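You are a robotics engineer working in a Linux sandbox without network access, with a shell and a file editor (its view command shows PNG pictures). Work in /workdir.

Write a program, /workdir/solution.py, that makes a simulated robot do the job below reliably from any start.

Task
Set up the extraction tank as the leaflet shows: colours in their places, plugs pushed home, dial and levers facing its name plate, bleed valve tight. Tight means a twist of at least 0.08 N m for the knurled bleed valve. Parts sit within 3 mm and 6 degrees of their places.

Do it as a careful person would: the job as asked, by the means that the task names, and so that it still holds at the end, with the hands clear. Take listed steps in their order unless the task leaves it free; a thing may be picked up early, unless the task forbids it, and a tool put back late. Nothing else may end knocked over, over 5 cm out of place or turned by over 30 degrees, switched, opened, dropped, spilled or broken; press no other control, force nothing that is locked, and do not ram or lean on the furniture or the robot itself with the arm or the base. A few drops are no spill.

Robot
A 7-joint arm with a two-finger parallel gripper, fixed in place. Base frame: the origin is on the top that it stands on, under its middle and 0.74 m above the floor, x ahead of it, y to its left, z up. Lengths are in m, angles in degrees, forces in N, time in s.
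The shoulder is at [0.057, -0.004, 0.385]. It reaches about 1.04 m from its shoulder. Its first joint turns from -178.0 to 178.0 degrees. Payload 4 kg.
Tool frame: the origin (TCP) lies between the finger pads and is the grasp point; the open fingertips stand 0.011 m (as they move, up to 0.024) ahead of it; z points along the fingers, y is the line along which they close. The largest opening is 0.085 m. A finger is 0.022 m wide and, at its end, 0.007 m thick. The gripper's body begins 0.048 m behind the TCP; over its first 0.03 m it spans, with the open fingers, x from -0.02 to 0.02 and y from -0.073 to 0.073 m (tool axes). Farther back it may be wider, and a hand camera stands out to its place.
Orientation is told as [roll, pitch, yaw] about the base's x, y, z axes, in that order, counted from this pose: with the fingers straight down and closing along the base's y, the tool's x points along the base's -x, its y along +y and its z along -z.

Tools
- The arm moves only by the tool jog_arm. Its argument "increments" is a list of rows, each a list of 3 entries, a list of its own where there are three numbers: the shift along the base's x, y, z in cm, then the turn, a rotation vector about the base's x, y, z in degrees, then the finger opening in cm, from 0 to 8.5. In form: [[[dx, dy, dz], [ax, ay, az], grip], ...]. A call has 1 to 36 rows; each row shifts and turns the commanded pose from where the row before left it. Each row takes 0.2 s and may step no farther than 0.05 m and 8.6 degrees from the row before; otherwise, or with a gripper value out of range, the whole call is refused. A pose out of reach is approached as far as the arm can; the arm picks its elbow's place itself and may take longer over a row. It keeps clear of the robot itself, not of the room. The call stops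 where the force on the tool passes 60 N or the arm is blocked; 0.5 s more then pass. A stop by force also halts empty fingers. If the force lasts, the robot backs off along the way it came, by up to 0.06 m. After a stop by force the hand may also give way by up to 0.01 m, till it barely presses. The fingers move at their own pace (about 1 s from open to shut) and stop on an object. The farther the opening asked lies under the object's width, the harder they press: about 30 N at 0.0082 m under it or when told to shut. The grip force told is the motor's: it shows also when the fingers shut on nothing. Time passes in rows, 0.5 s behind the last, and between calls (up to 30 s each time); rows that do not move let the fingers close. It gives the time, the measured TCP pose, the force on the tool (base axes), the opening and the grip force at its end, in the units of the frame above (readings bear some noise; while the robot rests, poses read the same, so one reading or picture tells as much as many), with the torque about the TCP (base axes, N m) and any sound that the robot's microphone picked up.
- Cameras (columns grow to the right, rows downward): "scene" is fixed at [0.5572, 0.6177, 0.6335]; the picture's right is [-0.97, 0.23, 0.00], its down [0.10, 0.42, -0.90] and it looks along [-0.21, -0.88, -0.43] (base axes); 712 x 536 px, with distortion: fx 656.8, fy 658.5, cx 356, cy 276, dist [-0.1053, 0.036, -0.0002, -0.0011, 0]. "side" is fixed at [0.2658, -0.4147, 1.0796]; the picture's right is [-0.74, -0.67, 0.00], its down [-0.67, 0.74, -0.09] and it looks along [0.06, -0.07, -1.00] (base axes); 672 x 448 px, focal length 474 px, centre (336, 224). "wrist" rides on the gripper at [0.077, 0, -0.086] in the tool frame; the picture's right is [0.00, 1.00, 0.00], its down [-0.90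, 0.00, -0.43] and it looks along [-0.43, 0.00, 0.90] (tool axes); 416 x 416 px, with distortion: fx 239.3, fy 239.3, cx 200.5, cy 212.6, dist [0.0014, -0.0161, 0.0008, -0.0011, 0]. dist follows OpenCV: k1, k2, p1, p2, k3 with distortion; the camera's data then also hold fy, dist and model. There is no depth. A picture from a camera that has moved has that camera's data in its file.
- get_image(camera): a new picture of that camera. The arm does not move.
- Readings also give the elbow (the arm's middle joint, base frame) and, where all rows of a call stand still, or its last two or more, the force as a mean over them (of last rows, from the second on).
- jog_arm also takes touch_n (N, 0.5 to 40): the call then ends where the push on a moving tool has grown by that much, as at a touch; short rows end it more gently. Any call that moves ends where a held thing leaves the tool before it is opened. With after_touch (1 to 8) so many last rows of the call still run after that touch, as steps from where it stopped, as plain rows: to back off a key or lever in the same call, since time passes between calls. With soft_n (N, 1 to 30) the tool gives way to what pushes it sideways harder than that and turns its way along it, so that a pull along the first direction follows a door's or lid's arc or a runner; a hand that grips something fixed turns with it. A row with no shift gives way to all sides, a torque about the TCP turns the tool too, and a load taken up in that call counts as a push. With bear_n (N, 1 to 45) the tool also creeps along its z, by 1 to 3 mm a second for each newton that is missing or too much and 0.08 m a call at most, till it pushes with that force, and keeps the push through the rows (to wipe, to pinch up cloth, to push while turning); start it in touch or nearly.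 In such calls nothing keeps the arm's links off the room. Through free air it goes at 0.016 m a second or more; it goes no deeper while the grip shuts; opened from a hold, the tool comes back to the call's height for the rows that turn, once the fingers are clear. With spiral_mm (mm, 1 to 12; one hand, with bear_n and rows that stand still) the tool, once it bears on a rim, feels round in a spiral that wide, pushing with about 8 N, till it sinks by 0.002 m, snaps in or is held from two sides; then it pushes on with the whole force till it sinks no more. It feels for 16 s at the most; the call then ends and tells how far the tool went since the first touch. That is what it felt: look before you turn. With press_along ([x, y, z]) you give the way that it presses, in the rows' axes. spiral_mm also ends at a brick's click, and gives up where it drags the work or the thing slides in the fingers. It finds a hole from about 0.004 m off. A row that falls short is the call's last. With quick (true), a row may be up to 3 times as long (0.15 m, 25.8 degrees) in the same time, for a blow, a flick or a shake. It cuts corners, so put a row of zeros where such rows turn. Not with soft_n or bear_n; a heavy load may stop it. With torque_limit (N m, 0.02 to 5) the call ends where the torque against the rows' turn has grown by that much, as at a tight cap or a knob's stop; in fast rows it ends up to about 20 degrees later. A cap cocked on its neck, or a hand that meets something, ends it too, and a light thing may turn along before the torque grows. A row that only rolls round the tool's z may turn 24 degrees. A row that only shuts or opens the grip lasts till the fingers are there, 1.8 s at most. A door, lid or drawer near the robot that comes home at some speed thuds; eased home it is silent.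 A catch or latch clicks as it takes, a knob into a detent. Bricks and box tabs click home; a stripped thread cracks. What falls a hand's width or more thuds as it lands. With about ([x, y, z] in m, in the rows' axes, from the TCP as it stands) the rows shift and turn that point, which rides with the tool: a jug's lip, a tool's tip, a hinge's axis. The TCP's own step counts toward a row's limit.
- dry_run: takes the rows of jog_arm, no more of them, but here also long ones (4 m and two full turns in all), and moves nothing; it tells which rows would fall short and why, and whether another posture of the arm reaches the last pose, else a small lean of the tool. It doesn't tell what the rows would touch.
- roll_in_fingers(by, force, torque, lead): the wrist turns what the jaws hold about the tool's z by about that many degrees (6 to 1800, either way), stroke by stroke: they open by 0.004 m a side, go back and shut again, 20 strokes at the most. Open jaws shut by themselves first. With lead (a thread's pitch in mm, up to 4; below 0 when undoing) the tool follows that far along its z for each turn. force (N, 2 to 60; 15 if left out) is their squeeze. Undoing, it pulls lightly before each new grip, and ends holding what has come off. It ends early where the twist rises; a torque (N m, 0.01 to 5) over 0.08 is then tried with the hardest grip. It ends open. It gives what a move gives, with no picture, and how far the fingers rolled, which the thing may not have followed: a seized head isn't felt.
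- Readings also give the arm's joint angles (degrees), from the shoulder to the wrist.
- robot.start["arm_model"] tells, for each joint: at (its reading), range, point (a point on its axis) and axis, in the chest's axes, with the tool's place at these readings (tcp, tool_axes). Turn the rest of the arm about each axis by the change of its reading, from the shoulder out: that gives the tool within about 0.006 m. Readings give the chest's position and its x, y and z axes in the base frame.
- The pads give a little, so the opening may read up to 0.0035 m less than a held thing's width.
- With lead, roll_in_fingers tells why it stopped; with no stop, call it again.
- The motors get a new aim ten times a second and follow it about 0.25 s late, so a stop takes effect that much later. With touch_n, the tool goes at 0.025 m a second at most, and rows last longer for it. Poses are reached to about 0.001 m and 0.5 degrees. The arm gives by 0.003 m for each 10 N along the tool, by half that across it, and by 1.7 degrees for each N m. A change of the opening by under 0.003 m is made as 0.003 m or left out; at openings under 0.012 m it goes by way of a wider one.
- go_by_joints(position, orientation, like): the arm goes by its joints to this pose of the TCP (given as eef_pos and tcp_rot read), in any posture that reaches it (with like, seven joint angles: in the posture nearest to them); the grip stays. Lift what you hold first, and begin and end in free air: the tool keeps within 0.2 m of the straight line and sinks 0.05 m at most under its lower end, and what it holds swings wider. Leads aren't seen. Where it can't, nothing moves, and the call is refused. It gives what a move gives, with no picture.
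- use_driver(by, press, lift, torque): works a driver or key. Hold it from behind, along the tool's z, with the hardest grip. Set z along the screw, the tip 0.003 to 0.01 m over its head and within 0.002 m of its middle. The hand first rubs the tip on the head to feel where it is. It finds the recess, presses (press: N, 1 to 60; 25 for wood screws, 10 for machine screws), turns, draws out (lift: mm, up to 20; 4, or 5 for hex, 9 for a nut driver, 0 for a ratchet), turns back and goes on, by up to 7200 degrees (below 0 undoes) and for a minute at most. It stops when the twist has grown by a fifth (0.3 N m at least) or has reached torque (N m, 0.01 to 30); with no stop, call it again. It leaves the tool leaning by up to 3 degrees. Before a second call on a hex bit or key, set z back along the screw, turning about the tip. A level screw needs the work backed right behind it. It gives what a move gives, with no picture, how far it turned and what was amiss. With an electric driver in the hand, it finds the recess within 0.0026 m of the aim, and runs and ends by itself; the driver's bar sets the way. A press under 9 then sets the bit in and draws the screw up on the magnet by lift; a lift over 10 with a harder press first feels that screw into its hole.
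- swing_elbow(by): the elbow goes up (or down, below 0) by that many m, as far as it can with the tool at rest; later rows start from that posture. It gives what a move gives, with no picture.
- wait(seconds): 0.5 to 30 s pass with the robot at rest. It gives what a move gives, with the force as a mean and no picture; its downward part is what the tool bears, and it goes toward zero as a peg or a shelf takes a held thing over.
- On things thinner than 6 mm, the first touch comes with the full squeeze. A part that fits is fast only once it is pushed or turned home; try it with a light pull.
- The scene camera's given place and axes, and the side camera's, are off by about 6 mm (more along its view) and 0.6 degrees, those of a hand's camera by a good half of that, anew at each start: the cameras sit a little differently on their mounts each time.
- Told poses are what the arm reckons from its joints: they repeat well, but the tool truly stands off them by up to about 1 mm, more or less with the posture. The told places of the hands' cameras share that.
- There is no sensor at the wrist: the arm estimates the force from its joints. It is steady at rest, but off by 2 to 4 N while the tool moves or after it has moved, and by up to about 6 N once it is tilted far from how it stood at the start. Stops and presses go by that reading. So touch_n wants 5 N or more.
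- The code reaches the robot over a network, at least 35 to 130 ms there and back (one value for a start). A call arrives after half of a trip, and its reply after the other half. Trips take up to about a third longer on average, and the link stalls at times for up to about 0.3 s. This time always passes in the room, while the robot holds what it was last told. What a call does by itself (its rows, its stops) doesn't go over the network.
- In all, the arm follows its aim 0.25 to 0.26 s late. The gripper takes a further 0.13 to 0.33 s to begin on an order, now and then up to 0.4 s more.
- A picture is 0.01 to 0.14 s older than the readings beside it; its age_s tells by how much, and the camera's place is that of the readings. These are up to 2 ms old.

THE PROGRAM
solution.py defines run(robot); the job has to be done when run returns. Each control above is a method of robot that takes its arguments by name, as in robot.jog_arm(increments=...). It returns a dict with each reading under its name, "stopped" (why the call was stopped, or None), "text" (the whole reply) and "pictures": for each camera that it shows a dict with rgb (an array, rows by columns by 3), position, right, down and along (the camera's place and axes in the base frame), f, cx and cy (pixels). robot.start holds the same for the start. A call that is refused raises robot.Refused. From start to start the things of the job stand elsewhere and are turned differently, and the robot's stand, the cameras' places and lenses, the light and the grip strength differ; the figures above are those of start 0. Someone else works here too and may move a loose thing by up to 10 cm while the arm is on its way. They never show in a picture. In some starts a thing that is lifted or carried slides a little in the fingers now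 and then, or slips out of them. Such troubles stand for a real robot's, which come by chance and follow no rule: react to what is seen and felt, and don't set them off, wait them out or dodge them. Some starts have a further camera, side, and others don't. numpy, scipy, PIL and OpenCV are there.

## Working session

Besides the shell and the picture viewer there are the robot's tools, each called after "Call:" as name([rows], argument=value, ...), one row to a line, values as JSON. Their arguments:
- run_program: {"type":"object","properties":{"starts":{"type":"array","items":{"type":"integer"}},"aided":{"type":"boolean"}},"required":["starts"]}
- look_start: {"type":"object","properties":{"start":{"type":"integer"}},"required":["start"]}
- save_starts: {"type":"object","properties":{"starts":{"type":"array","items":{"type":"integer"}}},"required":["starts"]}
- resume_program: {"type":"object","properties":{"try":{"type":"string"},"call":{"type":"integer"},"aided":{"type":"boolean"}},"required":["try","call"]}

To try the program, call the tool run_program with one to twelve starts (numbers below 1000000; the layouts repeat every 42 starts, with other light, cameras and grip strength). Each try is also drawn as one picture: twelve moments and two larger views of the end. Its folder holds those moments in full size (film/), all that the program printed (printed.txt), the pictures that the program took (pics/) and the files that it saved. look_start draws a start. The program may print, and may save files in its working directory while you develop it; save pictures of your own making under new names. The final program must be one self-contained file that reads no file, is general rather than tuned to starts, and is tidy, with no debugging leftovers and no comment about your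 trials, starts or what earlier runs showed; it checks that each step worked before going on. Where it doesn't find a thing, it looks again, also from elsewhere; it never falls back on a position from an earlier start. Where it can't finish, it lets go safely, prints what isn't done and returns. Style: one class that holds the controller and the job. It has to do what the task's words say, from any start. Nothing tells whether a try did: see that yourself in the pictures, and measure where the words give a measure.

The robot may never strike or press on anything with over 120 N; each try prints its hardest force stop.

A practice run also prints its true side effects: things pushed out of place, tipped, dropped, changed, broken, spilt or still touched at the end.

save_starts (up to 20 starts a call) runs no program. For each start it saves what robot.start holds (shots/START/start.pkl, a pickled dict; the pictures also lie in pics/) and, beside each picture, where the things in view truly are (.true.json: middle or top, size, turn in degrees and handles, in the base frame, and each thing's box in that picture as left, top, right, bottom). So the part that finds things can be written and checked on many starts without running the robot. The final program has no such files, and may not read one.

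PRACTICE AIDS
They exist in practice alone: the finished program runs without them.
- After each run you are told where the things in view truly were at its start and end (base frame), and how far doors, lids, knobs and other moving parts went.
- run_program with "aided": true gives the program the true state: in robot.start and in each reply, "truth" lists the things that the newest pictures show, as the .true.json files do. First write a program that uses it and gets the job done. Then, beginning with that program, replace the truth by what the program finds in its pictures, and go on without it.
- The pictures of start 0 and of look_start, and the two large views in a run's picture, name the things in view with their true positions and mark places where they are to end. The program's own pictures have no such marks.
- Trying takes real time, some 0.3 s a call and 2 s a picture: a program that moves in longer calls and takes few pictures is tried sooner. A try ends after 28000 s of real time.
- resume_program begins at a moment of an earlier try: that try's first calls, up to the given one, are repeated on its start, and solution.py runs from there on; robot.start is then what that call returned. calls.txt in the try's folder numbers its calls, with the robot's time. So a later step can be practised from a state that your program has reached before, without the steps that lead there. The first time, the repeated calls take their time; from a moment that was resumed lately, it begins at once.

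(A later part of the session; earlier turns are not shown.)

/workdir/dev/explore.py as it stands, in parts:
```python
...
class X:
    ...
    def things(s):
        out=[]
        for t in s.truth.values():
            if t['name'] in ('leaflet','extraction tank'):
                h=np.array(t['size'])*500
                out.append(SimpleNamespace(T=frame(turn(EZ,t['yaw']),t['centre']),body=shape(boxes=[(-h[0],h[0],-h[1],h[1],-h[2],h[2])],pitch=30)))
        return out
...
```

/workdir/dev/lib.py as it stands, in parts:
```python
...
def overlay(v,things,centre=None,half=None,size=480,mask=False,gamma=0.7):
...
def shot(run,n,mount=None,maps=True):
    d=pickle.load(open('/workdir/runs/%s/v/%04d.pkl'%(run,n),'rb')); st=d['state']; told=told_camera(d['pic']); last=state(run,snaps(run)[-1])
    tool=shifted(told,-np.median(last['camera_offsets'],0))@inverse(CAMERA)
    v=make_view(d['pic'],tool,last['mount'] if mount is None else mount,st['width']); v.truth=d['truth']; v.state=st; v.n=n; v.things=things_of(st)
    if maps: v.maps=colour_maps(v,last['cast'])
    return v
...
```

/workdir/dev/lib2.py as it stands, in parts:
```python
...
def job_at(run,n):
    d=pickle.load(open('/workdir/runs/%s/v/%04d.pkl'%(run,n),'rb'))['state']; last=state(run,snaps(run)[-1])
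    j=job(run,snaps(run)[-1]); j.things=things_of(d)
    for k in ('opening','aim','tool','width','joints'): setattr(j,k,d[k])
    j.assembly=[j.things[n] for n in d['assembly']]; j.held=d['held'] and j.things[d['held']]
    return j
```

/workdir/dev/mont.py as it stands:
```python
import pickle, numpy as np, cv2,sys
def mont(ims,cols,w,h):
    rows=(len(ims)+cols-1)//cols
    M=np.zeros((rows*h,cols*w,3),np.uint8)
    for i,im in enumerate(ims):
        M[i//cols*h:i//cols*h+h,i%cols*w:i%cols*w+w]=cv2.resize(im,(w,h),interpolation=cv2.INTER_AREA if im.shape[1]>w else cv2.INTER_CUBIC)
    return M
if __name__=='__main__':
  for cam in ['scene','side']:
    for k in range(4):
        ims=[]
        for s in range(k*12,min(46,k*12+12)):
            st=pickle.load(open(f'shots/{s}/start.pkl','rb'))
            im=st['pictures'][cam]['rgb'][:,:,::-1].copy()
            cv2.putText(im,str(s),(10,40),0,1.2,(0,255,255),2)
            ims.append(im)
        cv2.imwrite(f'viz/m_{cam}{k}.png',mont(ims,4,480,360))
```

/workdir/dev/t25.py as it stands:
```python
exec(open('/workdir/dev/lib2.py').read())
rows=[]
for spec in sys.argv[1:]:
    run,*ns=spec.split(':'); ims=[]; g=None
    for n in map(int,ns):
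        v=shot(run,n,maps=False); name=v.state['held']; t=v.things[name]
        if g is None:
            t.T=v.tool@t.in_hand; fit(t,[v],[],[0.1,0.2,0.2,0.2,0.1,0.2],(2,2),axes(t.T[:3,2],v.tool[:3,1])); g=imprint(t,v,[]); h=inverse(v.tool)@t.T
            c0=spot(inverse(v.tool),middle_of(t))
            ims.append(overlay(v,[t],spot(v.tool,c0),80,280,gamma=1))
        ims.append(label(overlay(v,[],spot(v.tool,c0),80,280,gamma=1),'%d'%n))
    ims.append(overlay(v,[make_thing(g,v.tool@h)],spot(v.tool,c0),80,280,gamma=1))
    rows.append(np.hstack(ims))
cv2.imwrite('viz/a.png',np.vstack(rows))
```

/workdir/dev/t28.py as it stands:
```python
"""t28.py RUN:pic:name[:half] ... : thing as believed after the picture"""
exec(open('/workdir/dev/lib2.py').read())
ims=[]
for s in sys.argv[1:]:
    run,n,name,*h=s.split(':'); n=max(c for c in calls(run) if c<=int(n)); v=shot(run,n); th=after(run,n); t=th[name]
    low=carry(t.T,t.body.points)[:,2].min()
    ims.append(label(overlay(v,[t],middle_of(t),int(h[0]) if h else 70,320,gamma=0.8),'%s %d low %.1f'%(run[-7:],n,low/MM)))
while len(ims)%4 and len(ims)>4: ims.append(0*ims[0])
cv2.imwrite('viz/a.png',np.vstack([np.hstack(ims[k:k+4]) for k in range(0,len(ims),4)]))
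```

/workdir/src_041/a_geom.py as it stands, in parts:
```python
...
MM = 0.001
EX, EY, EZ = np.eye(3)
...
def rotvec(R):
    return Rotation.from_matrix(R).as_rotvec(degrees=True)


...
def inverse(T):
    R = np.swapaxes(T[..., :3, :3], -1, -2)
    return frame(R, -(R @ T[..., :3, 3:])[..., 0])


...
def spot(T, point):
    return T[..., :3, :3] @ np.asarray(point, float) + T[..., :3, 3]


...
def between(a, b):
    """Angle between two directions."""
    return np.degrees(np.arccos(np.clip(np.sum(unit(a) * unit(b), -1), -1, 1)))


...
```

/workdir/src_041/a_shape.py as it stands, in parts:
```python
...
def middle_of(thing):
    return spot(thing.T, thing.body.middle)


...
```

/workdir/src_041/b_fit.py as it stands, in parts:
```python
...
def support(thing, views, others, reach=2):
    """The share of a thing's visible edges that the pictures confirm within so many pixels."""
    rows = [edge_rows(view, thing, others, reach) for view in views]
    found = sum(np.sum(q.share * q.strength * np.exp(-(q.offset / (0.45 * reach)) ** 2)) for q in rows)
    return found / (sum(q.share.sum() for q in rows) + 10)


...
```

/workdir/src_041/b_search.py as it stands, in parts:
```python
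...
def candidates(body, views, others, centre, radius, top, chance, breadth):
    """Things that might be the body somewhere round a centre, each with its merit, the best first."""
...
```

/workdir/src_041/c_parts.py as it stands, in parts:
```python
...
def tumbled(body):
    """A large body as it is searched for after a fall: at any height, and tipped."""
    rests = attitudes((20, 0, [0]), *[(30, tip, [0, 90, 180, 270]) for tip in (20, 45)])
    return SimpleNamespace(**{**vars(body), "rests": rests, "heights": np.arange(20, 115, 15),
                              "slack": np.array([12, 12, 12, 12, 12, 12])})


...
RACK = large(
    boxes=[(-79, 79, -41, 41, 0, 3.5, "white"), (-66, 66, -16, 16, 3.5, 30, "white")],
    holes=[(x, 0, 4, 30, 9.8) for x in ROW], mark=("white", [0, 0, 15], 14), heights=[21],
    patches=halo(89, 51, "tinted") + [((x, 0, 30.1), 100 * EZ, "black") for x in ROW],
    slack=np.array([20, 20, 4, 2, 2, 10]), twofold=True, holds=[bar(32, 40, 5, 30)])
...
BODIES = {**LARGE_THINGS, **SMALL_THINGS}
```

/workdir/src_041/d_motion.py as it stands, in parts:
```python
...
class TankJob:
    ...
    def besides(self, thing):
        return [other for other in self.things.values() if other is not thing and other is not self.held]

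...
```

View /workdir/viz/a.png

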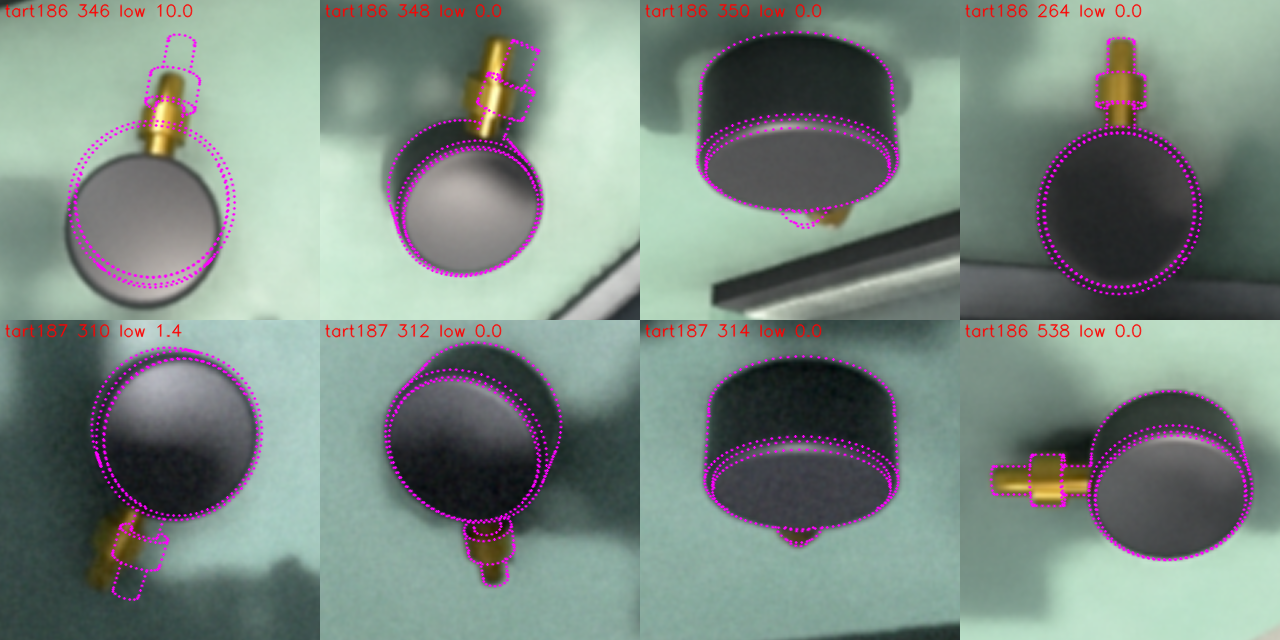

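```bash
cd /workdir; export OMP_NUM_THREADS=1; ls runs/039_start160/v | grep -E "^0(27|28|29|30)" | tr '\n' ' '; python dev/t25.py 041_start187:695:700:703 039_start160:272:277:280 041_start197:290:296:299 2>&1 | tail -1;  ls runs/041_start187/v | grep -E "^0(69|70)" | tr '\n' ' ';ls runs/041_start197/v | grep -E "^0(29|30)" | tr '\n' ' '
```

```text
0272.pkl 0277.pkl 0280.pkl 0286.pkl 0690.pkl 0695.pkl 0700.pkl 0703.pkl 0708.pkl 0290.pkl 0296.pkl 0299.pkl 0305.pkl 
```

View /workdir/viz/a.png

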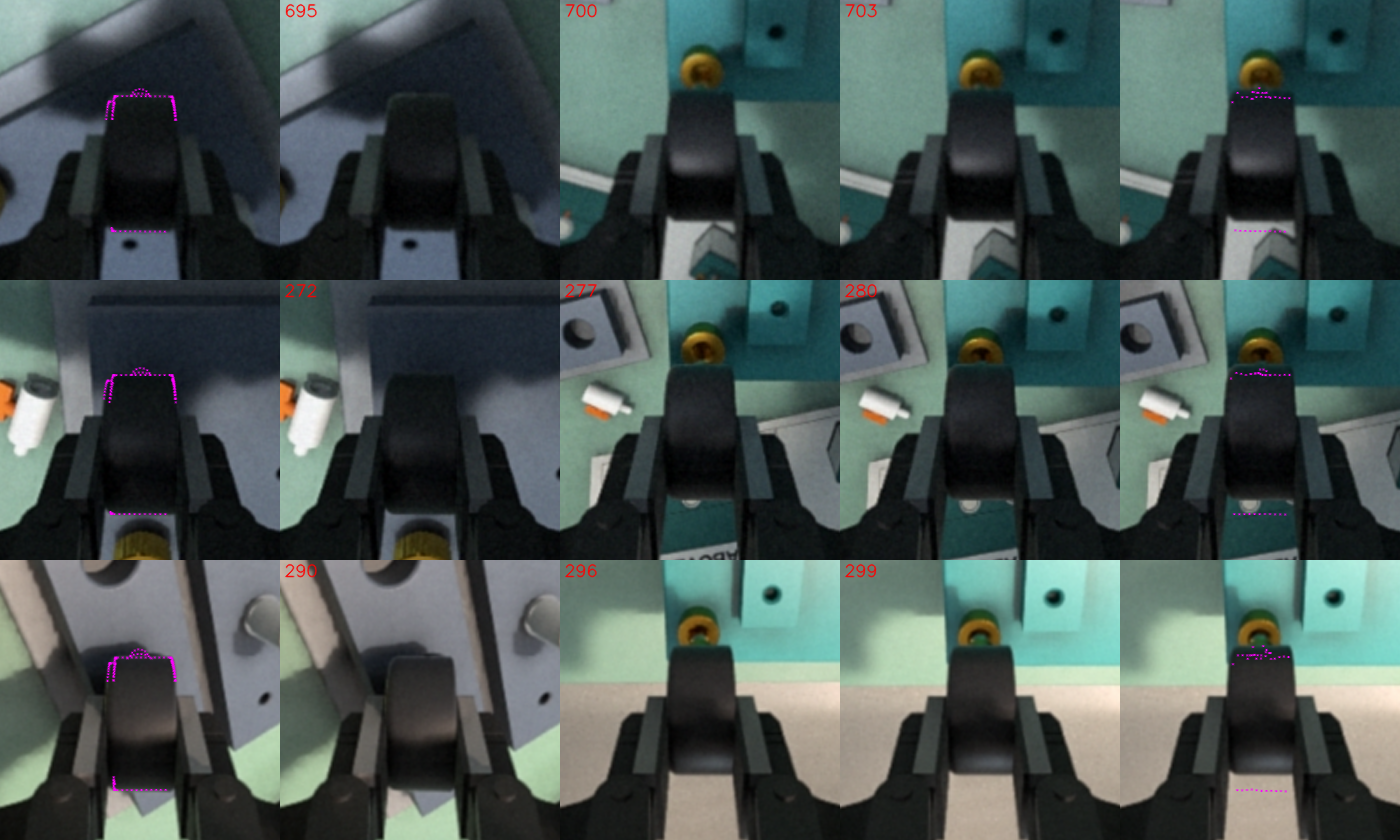

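```bash
cd /workdir; export OMP_NUM_THREADS=1; grep -vE "REFUSED" runs/041_start193/log.txt | sed -n '/install rack/,$p' | cut -c1-190 | head -110; ls runs/041_start193/v | tr '\n' ' '
```

```text
SNAP 29 install rack cpu 104
SNAP 29 locate rack cpu 104
  confirm 33 rack 2 True 1.20 
 choose rack  -> ground cost 11.9 w32.0 pick35 place35 cam+ tip [ 0.6 -0.  16.2]
  confirm 36 rack 3 True 1.21 
    37 134s jog_ [0. 0. 0.]  p [842.6 373.6  92. ] F [-1.1 -0.1  1.5] M [17. 31. -5.] w40.0 g0 mF: [-1.17, -0.05, 1.45]
    38 135s jog_ [ -0.1   0.2 -35.1]  p [842.1 373.5  57.3] F [-0.7 -2.6  0.4] M [36.  6. 32.] w40.0 g0 
    39 138s jog_ [  0.  -0. -15.] touch=10 p [842.4 373.3  41.6] F [-1.  -2.5  1.3] M [51. 30. 30.] w40.0 g0 
    40 139s jog_ [0. 0. 0.]  p [842.7 373.3  42.6] F [-1.  -2.2  1.4] M [48. 27. 22.] w32.0 g34 mF: [-0.27, -2.17, 1.3]
  grip 41 74 
 take True
    42 141s jog_ [-0.  0. 12.]  p [842.2 373.6  54.2] F [-1.8 -1.8  1.2] M [41. 33. -3.] w32.0 g34 
    43 142s jog_ [-0.  0. 23.]  p [842.8 373.8  77.8] F [-0.9 -1.3 -1.2] M [26.  4.  8.] w31.6 g0 
  OFF 44 [193.9 208.2 -65. ] [  29.4   49.4   -0.    97.4   69.8   30.  -116.2] [ 33.2  85.    3.   21.7  24.9  47.8 -51.6] clock: 142.4
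    44 142s go_b   p [842.7 373.6  77.3] F [-0.9 -1.1 -1.1] M [25.  5.  8.] w22.7 g0 stopped: the held thing left the tool
    45 144s jog_ [0. 0. 0.]  p [842.5 373.5  77.2] F [-0.9 -1.1 -1.1] M [25.  5.  8.] w38.7 g0 mF: [-0.88, -1.11, -1.11]
    46 145s jog_ [ 0.  0. 10.]  p [842.6 373.9  87.7] F [ 0.5 -0.9  1.7] M [ 25.  49. -18.] w38.7 g0 
    47 146s jog_ [ 0.  0. 40.]  p [842.3 373.5 127. ] F [-1.5 -0.9  2.2] M [23.  9.  4.] w38.7 g0 
    48 148s jog_ [0. 0. 0.]  p [842.6 373.8 127.4] F [ 0.1 -0.6  0.4] M [19. 29. 12.] w85.2 g0 mF: [0.11, -0.55, 0.51]
 HUNT rack
  search 54 rack 3 True 1.22 
  search 54 rack 3 False  
SNAP 54 locate rack cpu 117
  confirm 58 rack 2 True 1.22 
SNAP 58 locate rack cpu 117
  confirm 62 rack 2 True 1.23 
 choose rack  -> ground cost 12.0 w32.0 pick35 place35 cam- tip [ 0.6  0.  16.2]
  confirm 64 rack 3 True 1.14 
    65 196s jog_ [0. 0. 0.]  p [839.  372.8  92.1] F [-1.6 -1.5  0. ] M [35. -5. 24.] w39.6 g0 mF: [-1.59, -1.51, -0.05]
    66 197s jog_ [  0.    0.1 -35.1]  p [839.3 372.5  57.1] F [-1.5  0.1  1.2] M [24. 19. -1.] w39.6 g0 
    67 199s jog_ [  0.  -0. -15.] touch=10 p [839.2 372.5  41.7] F [-1.7 -1.6  0.9] M [36.  6.  9.] w39.6 g0 
    68 200s jog_ [0. 0. 0.]  p [839.1 372.5  41.8] F [-1.4 -1.3  1.8] M [36. 11.  8.] w32.0 g35 mF: [-1.63, -1.51, 1.41]
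  grip 69 177 
 take True
    70 202s jog_ [-0.1 -0.  12. ]  p [839.  372.5  54.4] F [-0.3 -0.5 -1.9] M [17. 31. -5.] w32.0 g35 
    71 203s jog_ [-0.1 -0.  23. ]  p [839.  372.2  76.9] F [-0.5 -1.  -1.4] M [31. 27. -7.] w32.0 g35 
    74 210s jog_ [ 0.  0. -6.]  p [628.6 165.9  55.3] F [-0.9 -3.1 -0.2] M [58. 29. 33.] w32.0 g34 
  load 75 0.70 slid [0. 0. 0.] [0. 0. 0.] 
SNAP 75 lower cpu 121
  goal [628.7 165.7  35.4]
    76 212s jog_ [ 0.  0. -4.]  p [628.5 165.6  51.3] F [-1.1  0.3 -1.1] M [15. 19. -6.] w32.0 g35 
    77 212s jog_ [ 0.2  0.1 -2. ]  p [628.5 165.8  49.3] F [-1.6  0.  -0.4] M [19. 15.  3.] w32.0 g35 
    78 215s jog_ [  0.   0. -16.] touch=8 p [629.7 166.2  35.3] F [-2.5 -1.6  4.8] M [36.  8. 24.] w32.0 g35 
  peck -0.1
    79 216s jog_ [0. 0. 0.]  p [629.7 166.2  35.2] F [-1.8 -1.5  2.2] M [30. 19. 15.] w39.3 g0 mF: [-1.82, -1.54, 2.35]
    80 218s jog_ [ 0.  0. 10.]  p [629.1 166.2  43.4] F [ 0.3 -2.4 -1.8] M [31. 29. 14.] w39.3 g0 
    81 219s jog_ [ 0.  0. 40.]  p [628.9 165.1  83.2] F [-1.1 -0.1 -0.3] M [24. 22. 16.] w39.3 g0 
    82 220s jog_ [0. 0. 0.]  p [629.  165.5  83.2] F [-1.9  0.4 -0.4] M [ 9.  7. 17.] w84.8 g0 mF: [-1.83, 0.17, -0.4]
 put True
SNAP 82 locate rack cpu 121
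  confirm 86 rack 2 True 1.20 
 choose rack  -> tank cost 11.1 w32.0 pick0 place0 cam+ tip [ 4.   0.  23.5]
  confirm 89 rack 3 True 1.23 
    90 261s jog_ [0. 0. 0.]  p [644.7 157.8  97.4] F [-1.  -3.5 -0.2] M [39. -2. -4.] w40.0 g0 mF: [-1.05, -3.46, -0.18]
    91 262s jog_ [ -0.    0.1 -35.1]  p [644.9 158.3  63. ] F [-0.8 -3.  -1.1] M [53. -9.  1.] w40.0 g0 
    92 264s jog_ [  0.1  -0.  -15. ] touch=10 p [645.  158.1  47.5] F [-1.3 -2.9  0.4] M [47. -6. 10.] w40.0 g0 
    93 265s jog_ [0. 0. 0.]  p [644.9 158.   47.3] F [-1.4 -2.8  0.6] M [43. -7. 12.] w32.0 g35 mF: [-1.31, -2.8, 0.55]
  grip 94 125 
 take True
    95 267s jog_ [-0.1  0.1 12. ]  p [645.2 158.2  59.7] F [-0.6 -3.7 -0.6] M [64.  5. -9.] w32.0 g35 
    96 268s jog_ [-0.1  0.1 23. ]  p [644.4 158.3  81.9] F [-1.6 -3.2 -1.9] M [ 60. -13.  16.] w32.0 g34 
    97 269s jog_ [ 0.   0.  61.8]  p [644.8 158.5 145.4] F [-1.9 -2.  -1.8] M [ 38. -23.  -9.] w32.0 g34 
  touch_up tank [-2.2 -0.1] sup 0.53 
    100 277s go_b   p [585.9 347.8 145.3] F [-1.9 -3.   1. ] M [ 73. -25.   9.] w22.7 g0 stopped: the held thing left the tool
    101 279s jog_ [0. 0. 0.]  p [586.  347.8 145.3] F [-1.9 -3.   1. ] M [ 73. -24.   9.] w38.7 g0 mF: [-1.91, -2.93, 0.95]
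    102 280s jog_ [ 0.  0. 10.]  p [585.6 347.7 154.8] F [-0.8 -1.9 -1.4] M [35. -1.  8.] w38.7 g0 
    103 281s jog_ [ 0.  0. 40.]  p [585.7 347.4 195.2] F [-1.3 -1.6  1.4] M [ 24.  -7. -11.] w38.7 g0 
    104 283s jog_ [0. 0. 0.]  p [585.8 347.5 195.3] F [-1.4 -1.5  1.1] M [ 24. -11. -15.] w85.2 g0 mF: [-1.45, -1.51, 1.17]
 HUNT rack
  search 110 rack 3 False  
  search 110 rack 3 False  
  search 114 rack 2 False  
  search 114 rack 2 False  
  search 119 rack 2 False  
  search 119 rack 2 False  
  search 124 rack 2 False  
  search 124 rack 2 False  
  search 128 rack 2 False  
  search 128 rack 2 False  
  search 132 rack 2 False  
  search 132 rack 2 False  
  search 136 rack 2 False  
  search 136 rack 2 False  
  search 140 rack 2 False  
  search 140 rack 2 False  
Traceback (most recent call last):
  File "solution.py", line 2137, in install
    if self.advance(self.things[name], site):
       ~~~~~~~~~~~~^^^^^^^^^^^^^^^^^^^^^^^^^
  File "solution.py", line 2121, in advance
    move = self.carry_out(move)
  File "solution.py", line 2050, in carry_out
    if self.put(move, wary=not misses):
       ~~~~~~~~^^^^^^^^^^^^^^^^^^^^^^^
  File "solution.py", line 2266, in g
    r=f(j,*a,**k)
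  File "solution.py", line 1955, in put
    if not self.travel(shifted(self.tool_for(move), (site.depth + 0.02) * EZ)):
           ~~~~~~~~~~~^^^^^^^^^^^^^^^^^^^^^^^^^^^^^^^^^^^^^^^^^^^^^^^^^^^^^^^^
  File "solution.py", line 2266, in g
    r=f(j,*a,**k)
  File "solution.py", line 1464, in travel
    return self.swing_to(end) and (end is T or not self.line(T)["stopped"])
           ~~~~~~~~~~~~~^^^^^
  File "solution.py", line 1454, in swing_to
    barred.append(next((q for pose, q in zip(poses, stops) if not self.swing_leg(pose, q)), None))
                  ~~~~^^^^^^^^^^^^^^^^^^^^^^^^^^^^^^^^^^^^^^^^^^^^^^^^^^^^^^^^^^^^^^^^^^^^^^^^^^^
  File "solution.py", line 1454, in <genexpr>
    barred.append(next((q for pose, q in zip(poses, stops) if not self.swing_leg(pose, q)), None))
                                                                  ~~~~~~~~~~~~~~^^^^^^^^^
0003.pkl 0005.pkl 0007.pkl 0009.pkl 0011.pkl 0013.pkl 0015.pkl 0017.pkl 0019.pkl 0021.pkl 0023.pkl 0025.pkl 0029.pkl 0031.pkl 0033.pkl 0036.pkl 0041.pkl 0050.pkl 0052.pkl 0054.pkl 0056.pkl 0058.pkl 0060.pkl 0062.pkl 0064.pkl 0069.pkl 0075.pkl 0084.pkl 0086.pkl 0089.pkl 0094.pkl 0099.pkl 0106.pkl 0108.pkl 0110.pkl 0112.pkl 0114.pkl 0116.pkl 0119.pkl 0122.pkl 0124.pkl 0126.pkl 0128.pkl 0130.pkl 0132.pkl 0134.pkl 0136.pkl 0138.pkl 0140.pkl m0075.pkl s0019.pkl s0029.pkl s0054.pkl s0058.pkl s0075.pkl s0082.pkl s0141.pkl 
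```

```bash
cd /workdir; export OMP_NUM_THREADS=1; python dev/t28.py 041_start193:99:tank:150 041_start193:106:tank:120 041_start193:108:tank:120 041_start193:110:tank:120; sed -n 1,80p dev/lib.py
```

```text
import pickle,sys,glob,os,time
for f in sorted(glob.glob('/workdir/src/*.py')):
    exec(compile(open(f).read(),f,'exec')) if os.path.basename(f)[0] in 'abc' else None
np.set_printoptions(precision=4,suppress=True,linewidth=200)
sys.path.insert(0,'/workdir/dev')
from mont import mont
def overlay(v,things,centre=None,half=None,size=480,mask=False,gamma=0.7):
    im=(255*(np.clip(v.image[:,:,::-1],0,255)/255.)**gamma).astype(np.uint8)
    if centre is None: c=(v.lens.size-1)/2; half=max(v.lens.size)/2
    else: c=project(v,np.array(centre)[None])[0]
    k=size/(2*half); M=np.array([[k,0,size/2-k*c[0]],[0,k,size/2-k*c[1]]])
    im=cv2.warpAffine(im,M,(size,size),flags=cv2.INTER_CUBIC)
    if mask:
        m=cv2.warpAffine(v.free,M,(size,size)); cv2.drawContours(im,cv2.findContours(m,cv2.RETR_LIST,cv2.CHAIN_APPROX_NONE)[0],-1,(255,0,0),1)
    for t in things:
        P,_=outline(t.body,spot(inverse(t.T),v.T[:3,3])); P=P[visible(v,t,[o for o in things if o is not t],P)]
        for u in project(v,carry(t.T,P))@M[:,:2].T+M[:,2]:
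            cv2.circle(im,(int(u[0]*8),int(u[1]*8)),6 if k>2 else 3,(255,0,255),-1,cv2.LINE_AA,3)
    return im
def ortho(v,T,hx,hy,k):
    X,Y=np.meshgrid(np.arange(-hx,hx,1/k),np.arange(hy,-hy,-1/k))
    P=carry(T,np.stack([X,Y,0*X],-1).reshape(-1,3)*MM).reshape(X.shape+(3,))
    return (255*(sample(v.image,project(v,P))[:,:,::-1]/255.)**.6).astype(np.uint8)
RUNS=sorted(glob.glob('/workdir/runs/009*')+glob.glob('/workdir/runs/010*'),key=lambda r:int(r.split('start')[1]))
def load(r):
    S=[s for s in pickle.load(open(r+'/shots.pkl','rb')) if s['cam']=='wrist']
    tools=[frame(Rotation.from_euler('xyz',s['rot'],degrees=True).as_matrix()@DOWN,s['eef']) for s in S]
    off=np.median([told_camera(s['pic'])[:3,3]-spot(t,CAMERA[:3,3]) for s,t in zip(S,tools)],0)
    V=[]
    for s in S:
        v=make_view(s['pic'],shifted(told_camera(s['pic']),-off)@inverse(CAMERA),CAMERA,s['width']); v.told=v.T; v.tag=s["tag"]; v.truth=s['truth']; V.append(v)
    return V
def truth_of(V):
    out={}
    for v in V:
        for t in v.truth or []:
            k=t['name']
            if k=='white stopcock':
                k=next((n for n,o in out.items() if 'stopcock' in n and np.linalg.norm(np.subtract(o['centre'],t['centre']))<0.008),'white stopcock %d'%sum('white stopcock' in n for n in out))
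            out.setdefault(k,t)
    return out
def things_of(d):
    out={}
    for n,(T,h,m) in d['things'].items():
        if n=='leaflet' and T[2,2]>0.9: T=T@frame(turn(EX,63.3),[0,-0.096,0])
        t=out[n]=make_thing({**BODIES,'stand':STAND,'wall':WALL,'unseen':UNSEEN}[n],T,n); t.in_hand=h; t.merit=m
    return out
def calls(run): return sorted(int(os.path.basename(f)[:4]) for f in glob.glob('/workdir/runs/%s/v/[0-9]*.pkl'%run))
def snaps(run): return sorted(int(os.path.basename(f)[1:5]) for f in glob.glob('/workdir/runs/%s/v/s*.pkl'%run))
def state(run,n): return pickle.load(open('/workdir/runs/%s/v/s%04d.pkl'%(run,n),'rb'))
def shot(run,n,mount=None,maps=True):
    d=pickle.load(open('/workdir/runs/%s/v/%04d.pkl'%(run,n),'rb')); st=d['state']; told=told_camera(d['pic']); last=state(run,snaps(run)[-1])
    tool=shifted(told,-np.median(last['camera_offsets'],0))@inverse(CAMERA)
    v=make_view(d['pic'],tool,last['mount'] if mount is None else mount,st['width']); v.truth=d['truth']; v.state=st; v.n=n; v.things=things_of(st)
    if maps: v.maps=colour_maps(v,last['cast'])
    return v
def after(run,n):
    """things as known after picture n"""
    c=[k for k in calls(run) if k>n]; s=[k for k in snaps(run) if k>=n]
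    if s and (not c or s[0]<c[0]): return things_of(state(run,s[0]))
    return things_of(pickle.load(open('/workdir/runs/%s/v/%04d.pkl'%(run,c[0]),'rb'))['state'])
def label(im,t): cv2.putText(im,str(t),(4,16),0,.55,(0,0,255),1,cv2.LINE_AA); return im
```

View /workdir/viz/a.png

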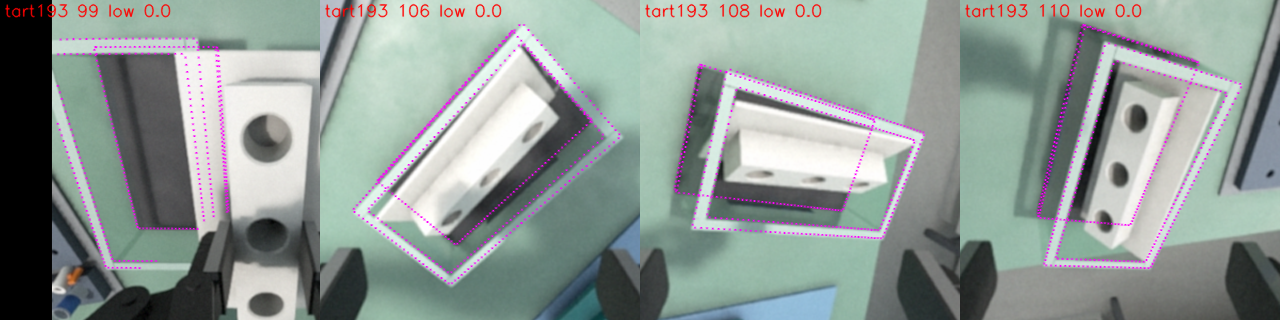

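```bash
cd /workdir; export OMP_NUM_THREADS=1; cat src/a_shape.py | sed -n 1,187p; cat > dev/t49.py <<'E'
exec(open('/workdir/dev/lib2.py').read())
run='041_start193'; j=job_at(run,106); V=[shot(run,n) for n in (106,108,110)]
r=j.things['rack']; tk=j.things['tank']; print('tool in tank',spot(inverse(tk.T),[.5859,.3478,.1453])/MM,'rack',spot(inverse(tk.T),r.T[:3,3])/MM)
c=middle_of(r)*[1,1,0]; t0=time.time()
F=candidates(tumbled(RACK),V,j.besides(r),c,0.15,j.top,j.chance,5); print(time.time()-t0)
for t in F[:5]: print('%.2f'%t.merit,'sup %.2f'%support(t,V,j.besides(r)),(inverse(tk.T)@t.T)[:3,3]/MM,rotvec((inverse(tk.T)@t.T)[:3,:3]),between(t.T[:3,2],EZ))
cv2.imwrite('viz/a.png',np.hstack([overlay(v,[F[0]],middle_of(tk),120,420,gamma=1) for v in V]))
E
python dev/t49.py
```

```text
# ---------------------------------------------------------------- shapes (mm)

def box_lines(b):
    x0, x1, y0, y1, z0, z1 = b
    ring = [(x0, y0), (x1, y0), (x1, y1), (x0, y1)]
    lines = [((*ring[k], z), (*ring[k - 1], z)) for z in (z1, z0) for k in range(4)]
    return lines + [((*c, z0), (*c, z1)) for c in ring]


def across(axis):
    a = unit(np.cross(axis, EX if abs(axis[0]) < 0.9 else EY))
    return a, np.cross(axis, a)


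def stations(a, b, pitch):
    a, b = np.asarray(a, float), np.asarray(b, float)
    n = max(1, round(np.linalg.norm(b - a) / pitch))
    return a + (np.arange(n)[:, None] + 0.5) / n * (b - a)


def field(xs, ys, zs):
    return np.stack(np.meshgrid(xs, ys, zs), -1).reshape(-1, 3)


def post(r, z0, z1, colour=None, x=0, y=0):
    return (x, y, z0), (x, y, z1), r, colour


def rim_lines(x, y, z):
    return box_lines((-x, x, -y, y, z, z))[:4]


def skin_of(boxes, rods, pitch):
    """Patches of the coloured surfaces: rows of place, outward normal times area, and colour."""
    patches = []
    for *box, colour in boxes:
        low, high = np.reshape(box, (3, 2)).T
        for k in range(3):
            i, j = (k + 1) % 3, (k + 2) % 3
            us, vs = (stations([low[m]], [high[m]], pitch)[:, 0] for m in (i, j))
            area = (high - low)[i] * (high - low)[j] / len(us) / len(vs)
            patches += [(np.roll([level, u, v], k), sign * area * np.eye(3)[k], colour)
                        for level, sign in ((low[k], -1), (high[k], 1)) for u in us for v in vs]
    for a, b, r, colour in rods:
        axis, centres = unit(np.subtract(b, a)), stations(a, b, pitch)
        angles = stations([0], [2 * np.pi], min(pitch / r, 1.0))
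        outward = np.cos(angles) * across(axis)[0] + np.sin(angles) * across(axis)[1]
        area = 2 * np.pi * r * np.linalg.norm(np.subtract(b, a)) / len(centres) / len(angles)
        patches += [(c + r * n, area * n, colour) for c in centres for n in outward]
        patches += [(end + 0.7 * r * n, sign * np.pi * r * r / len(angles) * axis, colour)
                    for end, sign in ((a, -1), (b, 1)) for n in outward]
    return patches


def shape(boxes=(), rods=(), holes=(), lines=(), glass=(), patches=(), pitch=1.5, **facts):
    """A body made of coloured boxes and rods, with holes (x, y, floor, top, radius), lines and patches."""
    body = SimpleNamespace(
        boxes=np.array([b[:6] for b in boxes], float).reshape(-1, 3, 2) * MM,
        glass=np.array(glass, float).reshape(-1, 3, 2) * MM,
        holes=np.array(holes, float).reshape(-1, 5) * MM,
        rods=[(np.array(a) * MM, np.array(b) * MM, r * MM) for a, b, r, _ in rods], pitch=pitch * MM, **facts)
    rings = [(np.array([x, y, top]), EZ, r) for x, y, _, top, r in holes]
    rings += [(np.array(end), unit(np.subtract(b, a)), r) for a, b, r, _ in rods for end in (a, b)]
    points, tangents = [], []
    for a, b in list(lines) + [line for box in boxes for line in box_lines(box[:6])]:
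        points.append(stations(a, b, pitch))
        tangents.append(np.tile(unit(np.subtract(b, a)), (len(points[-1]), 1)))
    for centre, axis, r in rings:
        angle = stations([0], [2 * np.pi], min(pitch, 2.0) / r)
        a, b = across(axis)
        points.append(centre + r * (np.cos(angle) * a + np.sin(angle) * b))
        tangents.append(np.cos(angle) * b - np.sin(angle) * a)
    body.points, body.tangents = np.concatenate(points) * MM, np.concatenate(tangents)
    body.middle = (body.points.min(0) + body.points.max(0)) / 2
    body.size = np.linalg.norm(body.points - body.middle, axis=1).max()
    extent = np.concatenate([body.points, *np.swapaxes(body.glass, 1, 2)])
    body.corners = field(*zip(extent.min(0), extent.max(0)))
    skin = [p for p in skin_of(boxes, rods, max(6, body.size / MM / 5))
            if p[2] and distance_to(body, (p[0] + 0.2 * unit(p[1])) * MM) > 0] + list(patches)
    body.paint = SimpleNamespace(points=np.array([p[0] for p in skin]) * MM, normals=np.array([p[1] for p in skin]),
                                 colours=np.array([p[2] for p in skin]))
    return body


def make_thing(body, T, name=None):
    """A body at a pose; merit tells how well the pictures show it there, and fast that it is pushed or screwed home.

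    While it is held, in_hand is its pose in the tool's frame, hold the way it is gripped, imprint how
    it looked then and hung the way in which its weight last pulled.
    """
    return SimpleNamespace(body=body, T=T, name=name, merit=0, fast=False, in_hand=None, hold=None, imprint=None, hung=None)


def middle_of(thing):
    return spot(thing.T, thing.body.middle)


def stands(thing):
    return thing.T[2, 2] > 0.85


def blocked(body, points, eye, skin=0.3 * MM):
    """Which points the body hides from the eye (all in the body's frame)."""
    d = eye - points
    d = np.where(np.abs(d) < 1e-9, 1e-9, d)
    hit = np.zeros(len(points), bool)
    for box in body.boxes:
        t0, t1 = (box[:, 0] + skin - points) / d, (box[:, 1] - skin - points) / d
        hit |= np.maximum(np.minimum(t0, t1).max(1), 0) < np.minimum(np.maximum(t0, t1).min(1), 1)
    for a, b, r in body.rods:
        axis, length = unit(b - a), np.linalg.norm(b - a)
        h, dh = (points - a) @ axis, d @ axis + 1e-12
        o, e = points - a - h[:, None] * axis, d - dh[:, None] * axis
        A, B = np.sum(e * e, 1) + 1e-12, np.sum(o * e, 1)
        disc = B * B - A * (np.sum(o * o, 1) - (r - skin) ** 2)
        root = np.sqrt(np.maximum(disc, 0))
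        t0, t1 = (skin - h) / dh, (length - skin - h) / dh
        enter = np.maximum(np.maximum((-B - root) / A, np.minimum(t0, t1)), 0)
        hit |= (disc > 0) & (enter < np.minimum(np.minimum((root - B) / A, np.maximum(t0, t1)), 1))
    return hit


def outline(body, eye):
    """Points and tangents of all edges of the body, with the flanks of its rods as seen from the eye."""
    points, tangents = [body.points], [body.tangents]
    for a, b, r in body.rods:
        axis = unit(b - a)
        out = eye - a - ((eye - a) @ axis) * axis
        c = min(r / (np.linalg.norm(out) + 1e-9), 1)
        line = stations(a, b, min(body.pitch, 1.5 * MM))
        for sign in (-1, 1):
            points.append(line + r * (c * unit(out) + sign * np.sqrt(1 - c * c) * np.cross(axis, unit(out))))
            tangents.append(np.tile(axis, (len(line), 1)))
    return np.concatenate(points), np.concatenate(tangents)


def distance_to(body, points, hollow=False):
    """Signed distance of points (..., 3) from the body, in its frame; its holes count if it is hollow."""
    best = np.full(points.shape[:-1], 1.0)
    for box in [*body.boxes, *body.glass]:
        q = np.abs(points - box.mean(1)) - (box[:, 1] - box[:, 0]) / 2
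        best = np.minimum(best, np.linalg.norm(np.maximum(q, 0), axis=-1) + np.minimum(q.max(-1), 0))
    for a, b, r in body.rods:
        axis, o = unit(b - a), points - (a + b) / 2
        h = o @ axis
        dr = np.sqrt(np.maximum(np.sum(o * o, -1) - h * h, 0)) - r
        dh = np.abs(h) - np.linalg.norm(b - a) / 2
        best = np.minimum(best, np.hypot(np.maximum(dr, 0), np.maximum(dh, 0)) + np.minimum(np.maximum(dr, dh), 0))
    for x, y, floor, _, r in body.holes if hollow else ():
        best = np.maximum(best, np.minimum(r - np.hypot(points[..., 0] - x, points[..., 1] - y), points[..., 2] - floor))
    return best


def apart(thing, other):
    """The width of the gap between two things."""
    return distance_to(other.body, carry(inverse(other.T) @ thing.T, thing.body.points)).min()


def finger_reach(width):
    """How far the fingertips stand ahead of the TCP at an opening."""
    return np.sqrt(0.0575 ** 2 - (width / 2 - 0.0055) ** 2) - 0.033


def hand_blocks(width):
    """The hand at an opening, as eight-cornered blocks in the tool's frame."""
    w, tip = width / MM / 2, finger_reach(width) / MM
    knee = (min(w + 50, 73), -64 - 0.5 * max(w - 15, 0))
    side_views = [
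        (11, [(w, tip), (w + 7, tip), (w + 7.5, tip - 7), (w, tip - 7)]),
        (11.5, [(w, tip - 7), (w + 11.5, tip - 9), (w + 13, tip - 35), (w, tip - 35)]),
        (14, [(w + 0.5, tip - 35), (w + 15, tip - 35), (w + 32, tip - 47), (w + 1, tip - 52)]),
        (8, [(w + 18, tip - 52), (w + 32, tip - 47), knee, (knee[0] - 18, knee[1])]),
        (19.5, [(w + 1, tip - 42), (w + 14, tip - 42), (21, -78), (6, -78)]),
        (15, [(30, -76), knee, (knee[0] - 5, knee[1] - 20), (30, -96)])]
    blocks = [[(x, s * y, z) for x in (-half, half) for y, z in quad]
              for half, quad in side_views for s in (-1, 1)]
    profiles = [
        (23, [(-15, -48), (15, -48), (15, -75), (-15, -75)]),
        (38, [(-20, -72), (20, -72), (38, -100), (-38, -100)]),
        (19, [(-55, -79), (-28, -79), (-28, -126), (-55, -126)]),
        (23, [(62, -97), (89, -82), (102, -106), (74, -124)]),
        (12, [(36, -116), (66, -102), (74, -118), (36, -134)]),
        (46, [(36, -124), (80, -124), (80, -178), (36, -178)])]
    blocks += [[(x, y, z) for y in (-half, half) for x, z in quad] for half, quad in profiles]
    return np.array(blocks) * MM

tool in tank [ -3.6874  -0.0925 145.2817] rack [  0.4304  -0.0785 -15.0183]
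4.361852407455444
0.73 sup 0.43 [ 0.1273 13.0194 41.867 ] [  -1.3584   76.3554 -159.0764] 51.254161371315966
0.68 sup 0.39 [-0.9022 12.2056 40.9242] [  -2.6664   75.899  -162.2511] 50.15694492971325
0.63 sup 0.35 [ 3.8778 13.1087 41.1348] [52.644  -3.1113  4.7112] 52.711821559214506
0.53 sup 0.22 [-10.2984   4.6923  48.9878] [35.6435  8.551   7.1259] 36.622290657543125
0.52 sup 0.20 [-7.1425 12.802  51.7226] [ -19.6352   70.6171 -161.8443] 48.71099002025391
```

View /workdir/viz/a.png

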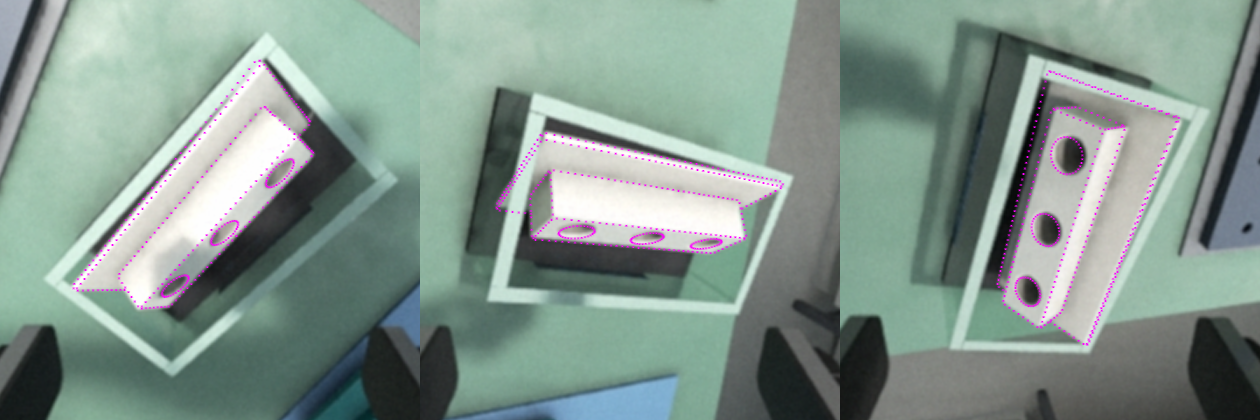

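```bash
cd /workdir; export OMP_NUM_THREADS=1; cat > dev/t50.py <<'E'
exec(open('/workdir/dev/lib2.py').read())
run='041_start193'; j=job_at(run,106); r=j.things['rack']; tk=j.things['tank']
for ns in ((106,108,110),(112,114),(116,119),(122,124),(126,128),(130,132),(134,136),(138,140)):
    V=[shot(run,n) for n in ns]; v=V[0]; c=v.T[:3,3]-v.T[:3,2]*v.T[2,3]/v.T[2,2]; out=[]
    for name in ('rack','lid'):
      for b in (5,16):
        F=candidates(tumbled(BODIES[name]),V,j.besides(j.things[name]),c,0.15,j.top,j.chance,b)
        out.append('%s %.2f t%d d%d'%(name,F[0].merit,between(F[0].T[:3,2],EZ),np.linalg.norm((F[0].T-j.things[name].T)[:2,3])/MM) if F else '-')
    print(ns,c.round(2),out)
E
python dev/t50.py; grep -n "def stretch" -A12 src/c_kin.py; grep -n "def in_reach" -A6 src/c_kin.py
```

```text
(106, 108, 110) [0.61 0.31 0.  ] ['rack 0.68 t47 d14', 'rack 0.75 t53 d13', 'lid 0.37 t47 d124', 'lid 0.43 t70 d70']
(112, 114) [0.45 0.32 0.  ] ['rack 0.62 t27 d2', 'rack 0.71 t56 d13', 'lid 0.14 t47 d412', 'lid 0.15 t54 d427']
(116, 119) [0.7  0.25 0.  ] ['rack 0.54 t11 d2', 'rack 0.62 t48 d13', 'lid 1.02 t1 d2', 'lid 1.15 t0 d0']
(122, 124) [0.54 0.12 0.  ] ['rack 0.45 t59 d378', 'rack 0.46 t18 d375', 'lid 0.50 t44 d173', 'lid 0.53 t11 d160']
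(126, 128) [0.66 0.12 0.  ] ['rack 0.44 t22 d373', 'rack 0.46 t15 d340', 'lid 0.42 t30 d64', 'lid 0.42 t65 d107']
(130, 132) [0.3  0.26 0.  ] ['rack 0.50 t4 d222', 'rack 0.54 t3 d223', 'lid 0.31 t13 d468', 'lid 0.44 t16 d459']
(134, 136) [0.34 0.12 0.  ] ['rack 0.53 t13 d239', 'rack 0.52 t20 d242', 'lid 0.40 t65 d463', 'lid 0.45 t46 d446']
(138, 140) [0.05 0.32 0.  ] ['rack 0.72 t68 d623', 'rack 0.75 t43 d617', 'lid 0.22 t22 d874', 'lid 0.35 t29 d923']
26:def stretch(arm, T):
27-    """Distance from shoulder to wrist at tool poses."""
28-    return np.linalg.norm(T[..., :3, 3] - arm.hand * T[..., :3, 2] - arm.shoulder, axis=-1)
29-
30-
31-def in_reach(arm, T):
32-    d = stretch(arm, T)
33-    return (d > 0.26) & (d < arm.upper + arm.fore - 0.008)
34-
35-
36-def pulled_in(arm, T):
37-    """The pose, drawn toward the shoulder if it is out of reach."""
38-    out = T[:3, 3] - arm.hand * T[:3, 2] - arm.shoulder
31:def in_reach(arm, T):
32-    d = stretch(arm, T)
33-    return (d > 0.26) & (d < arm.upper + arm.fore - 0.008)
34-
35-
36-def pulled_in(arm, T):
37-    """The pose, drawn toward the shoulder if it is out of reach."""
```

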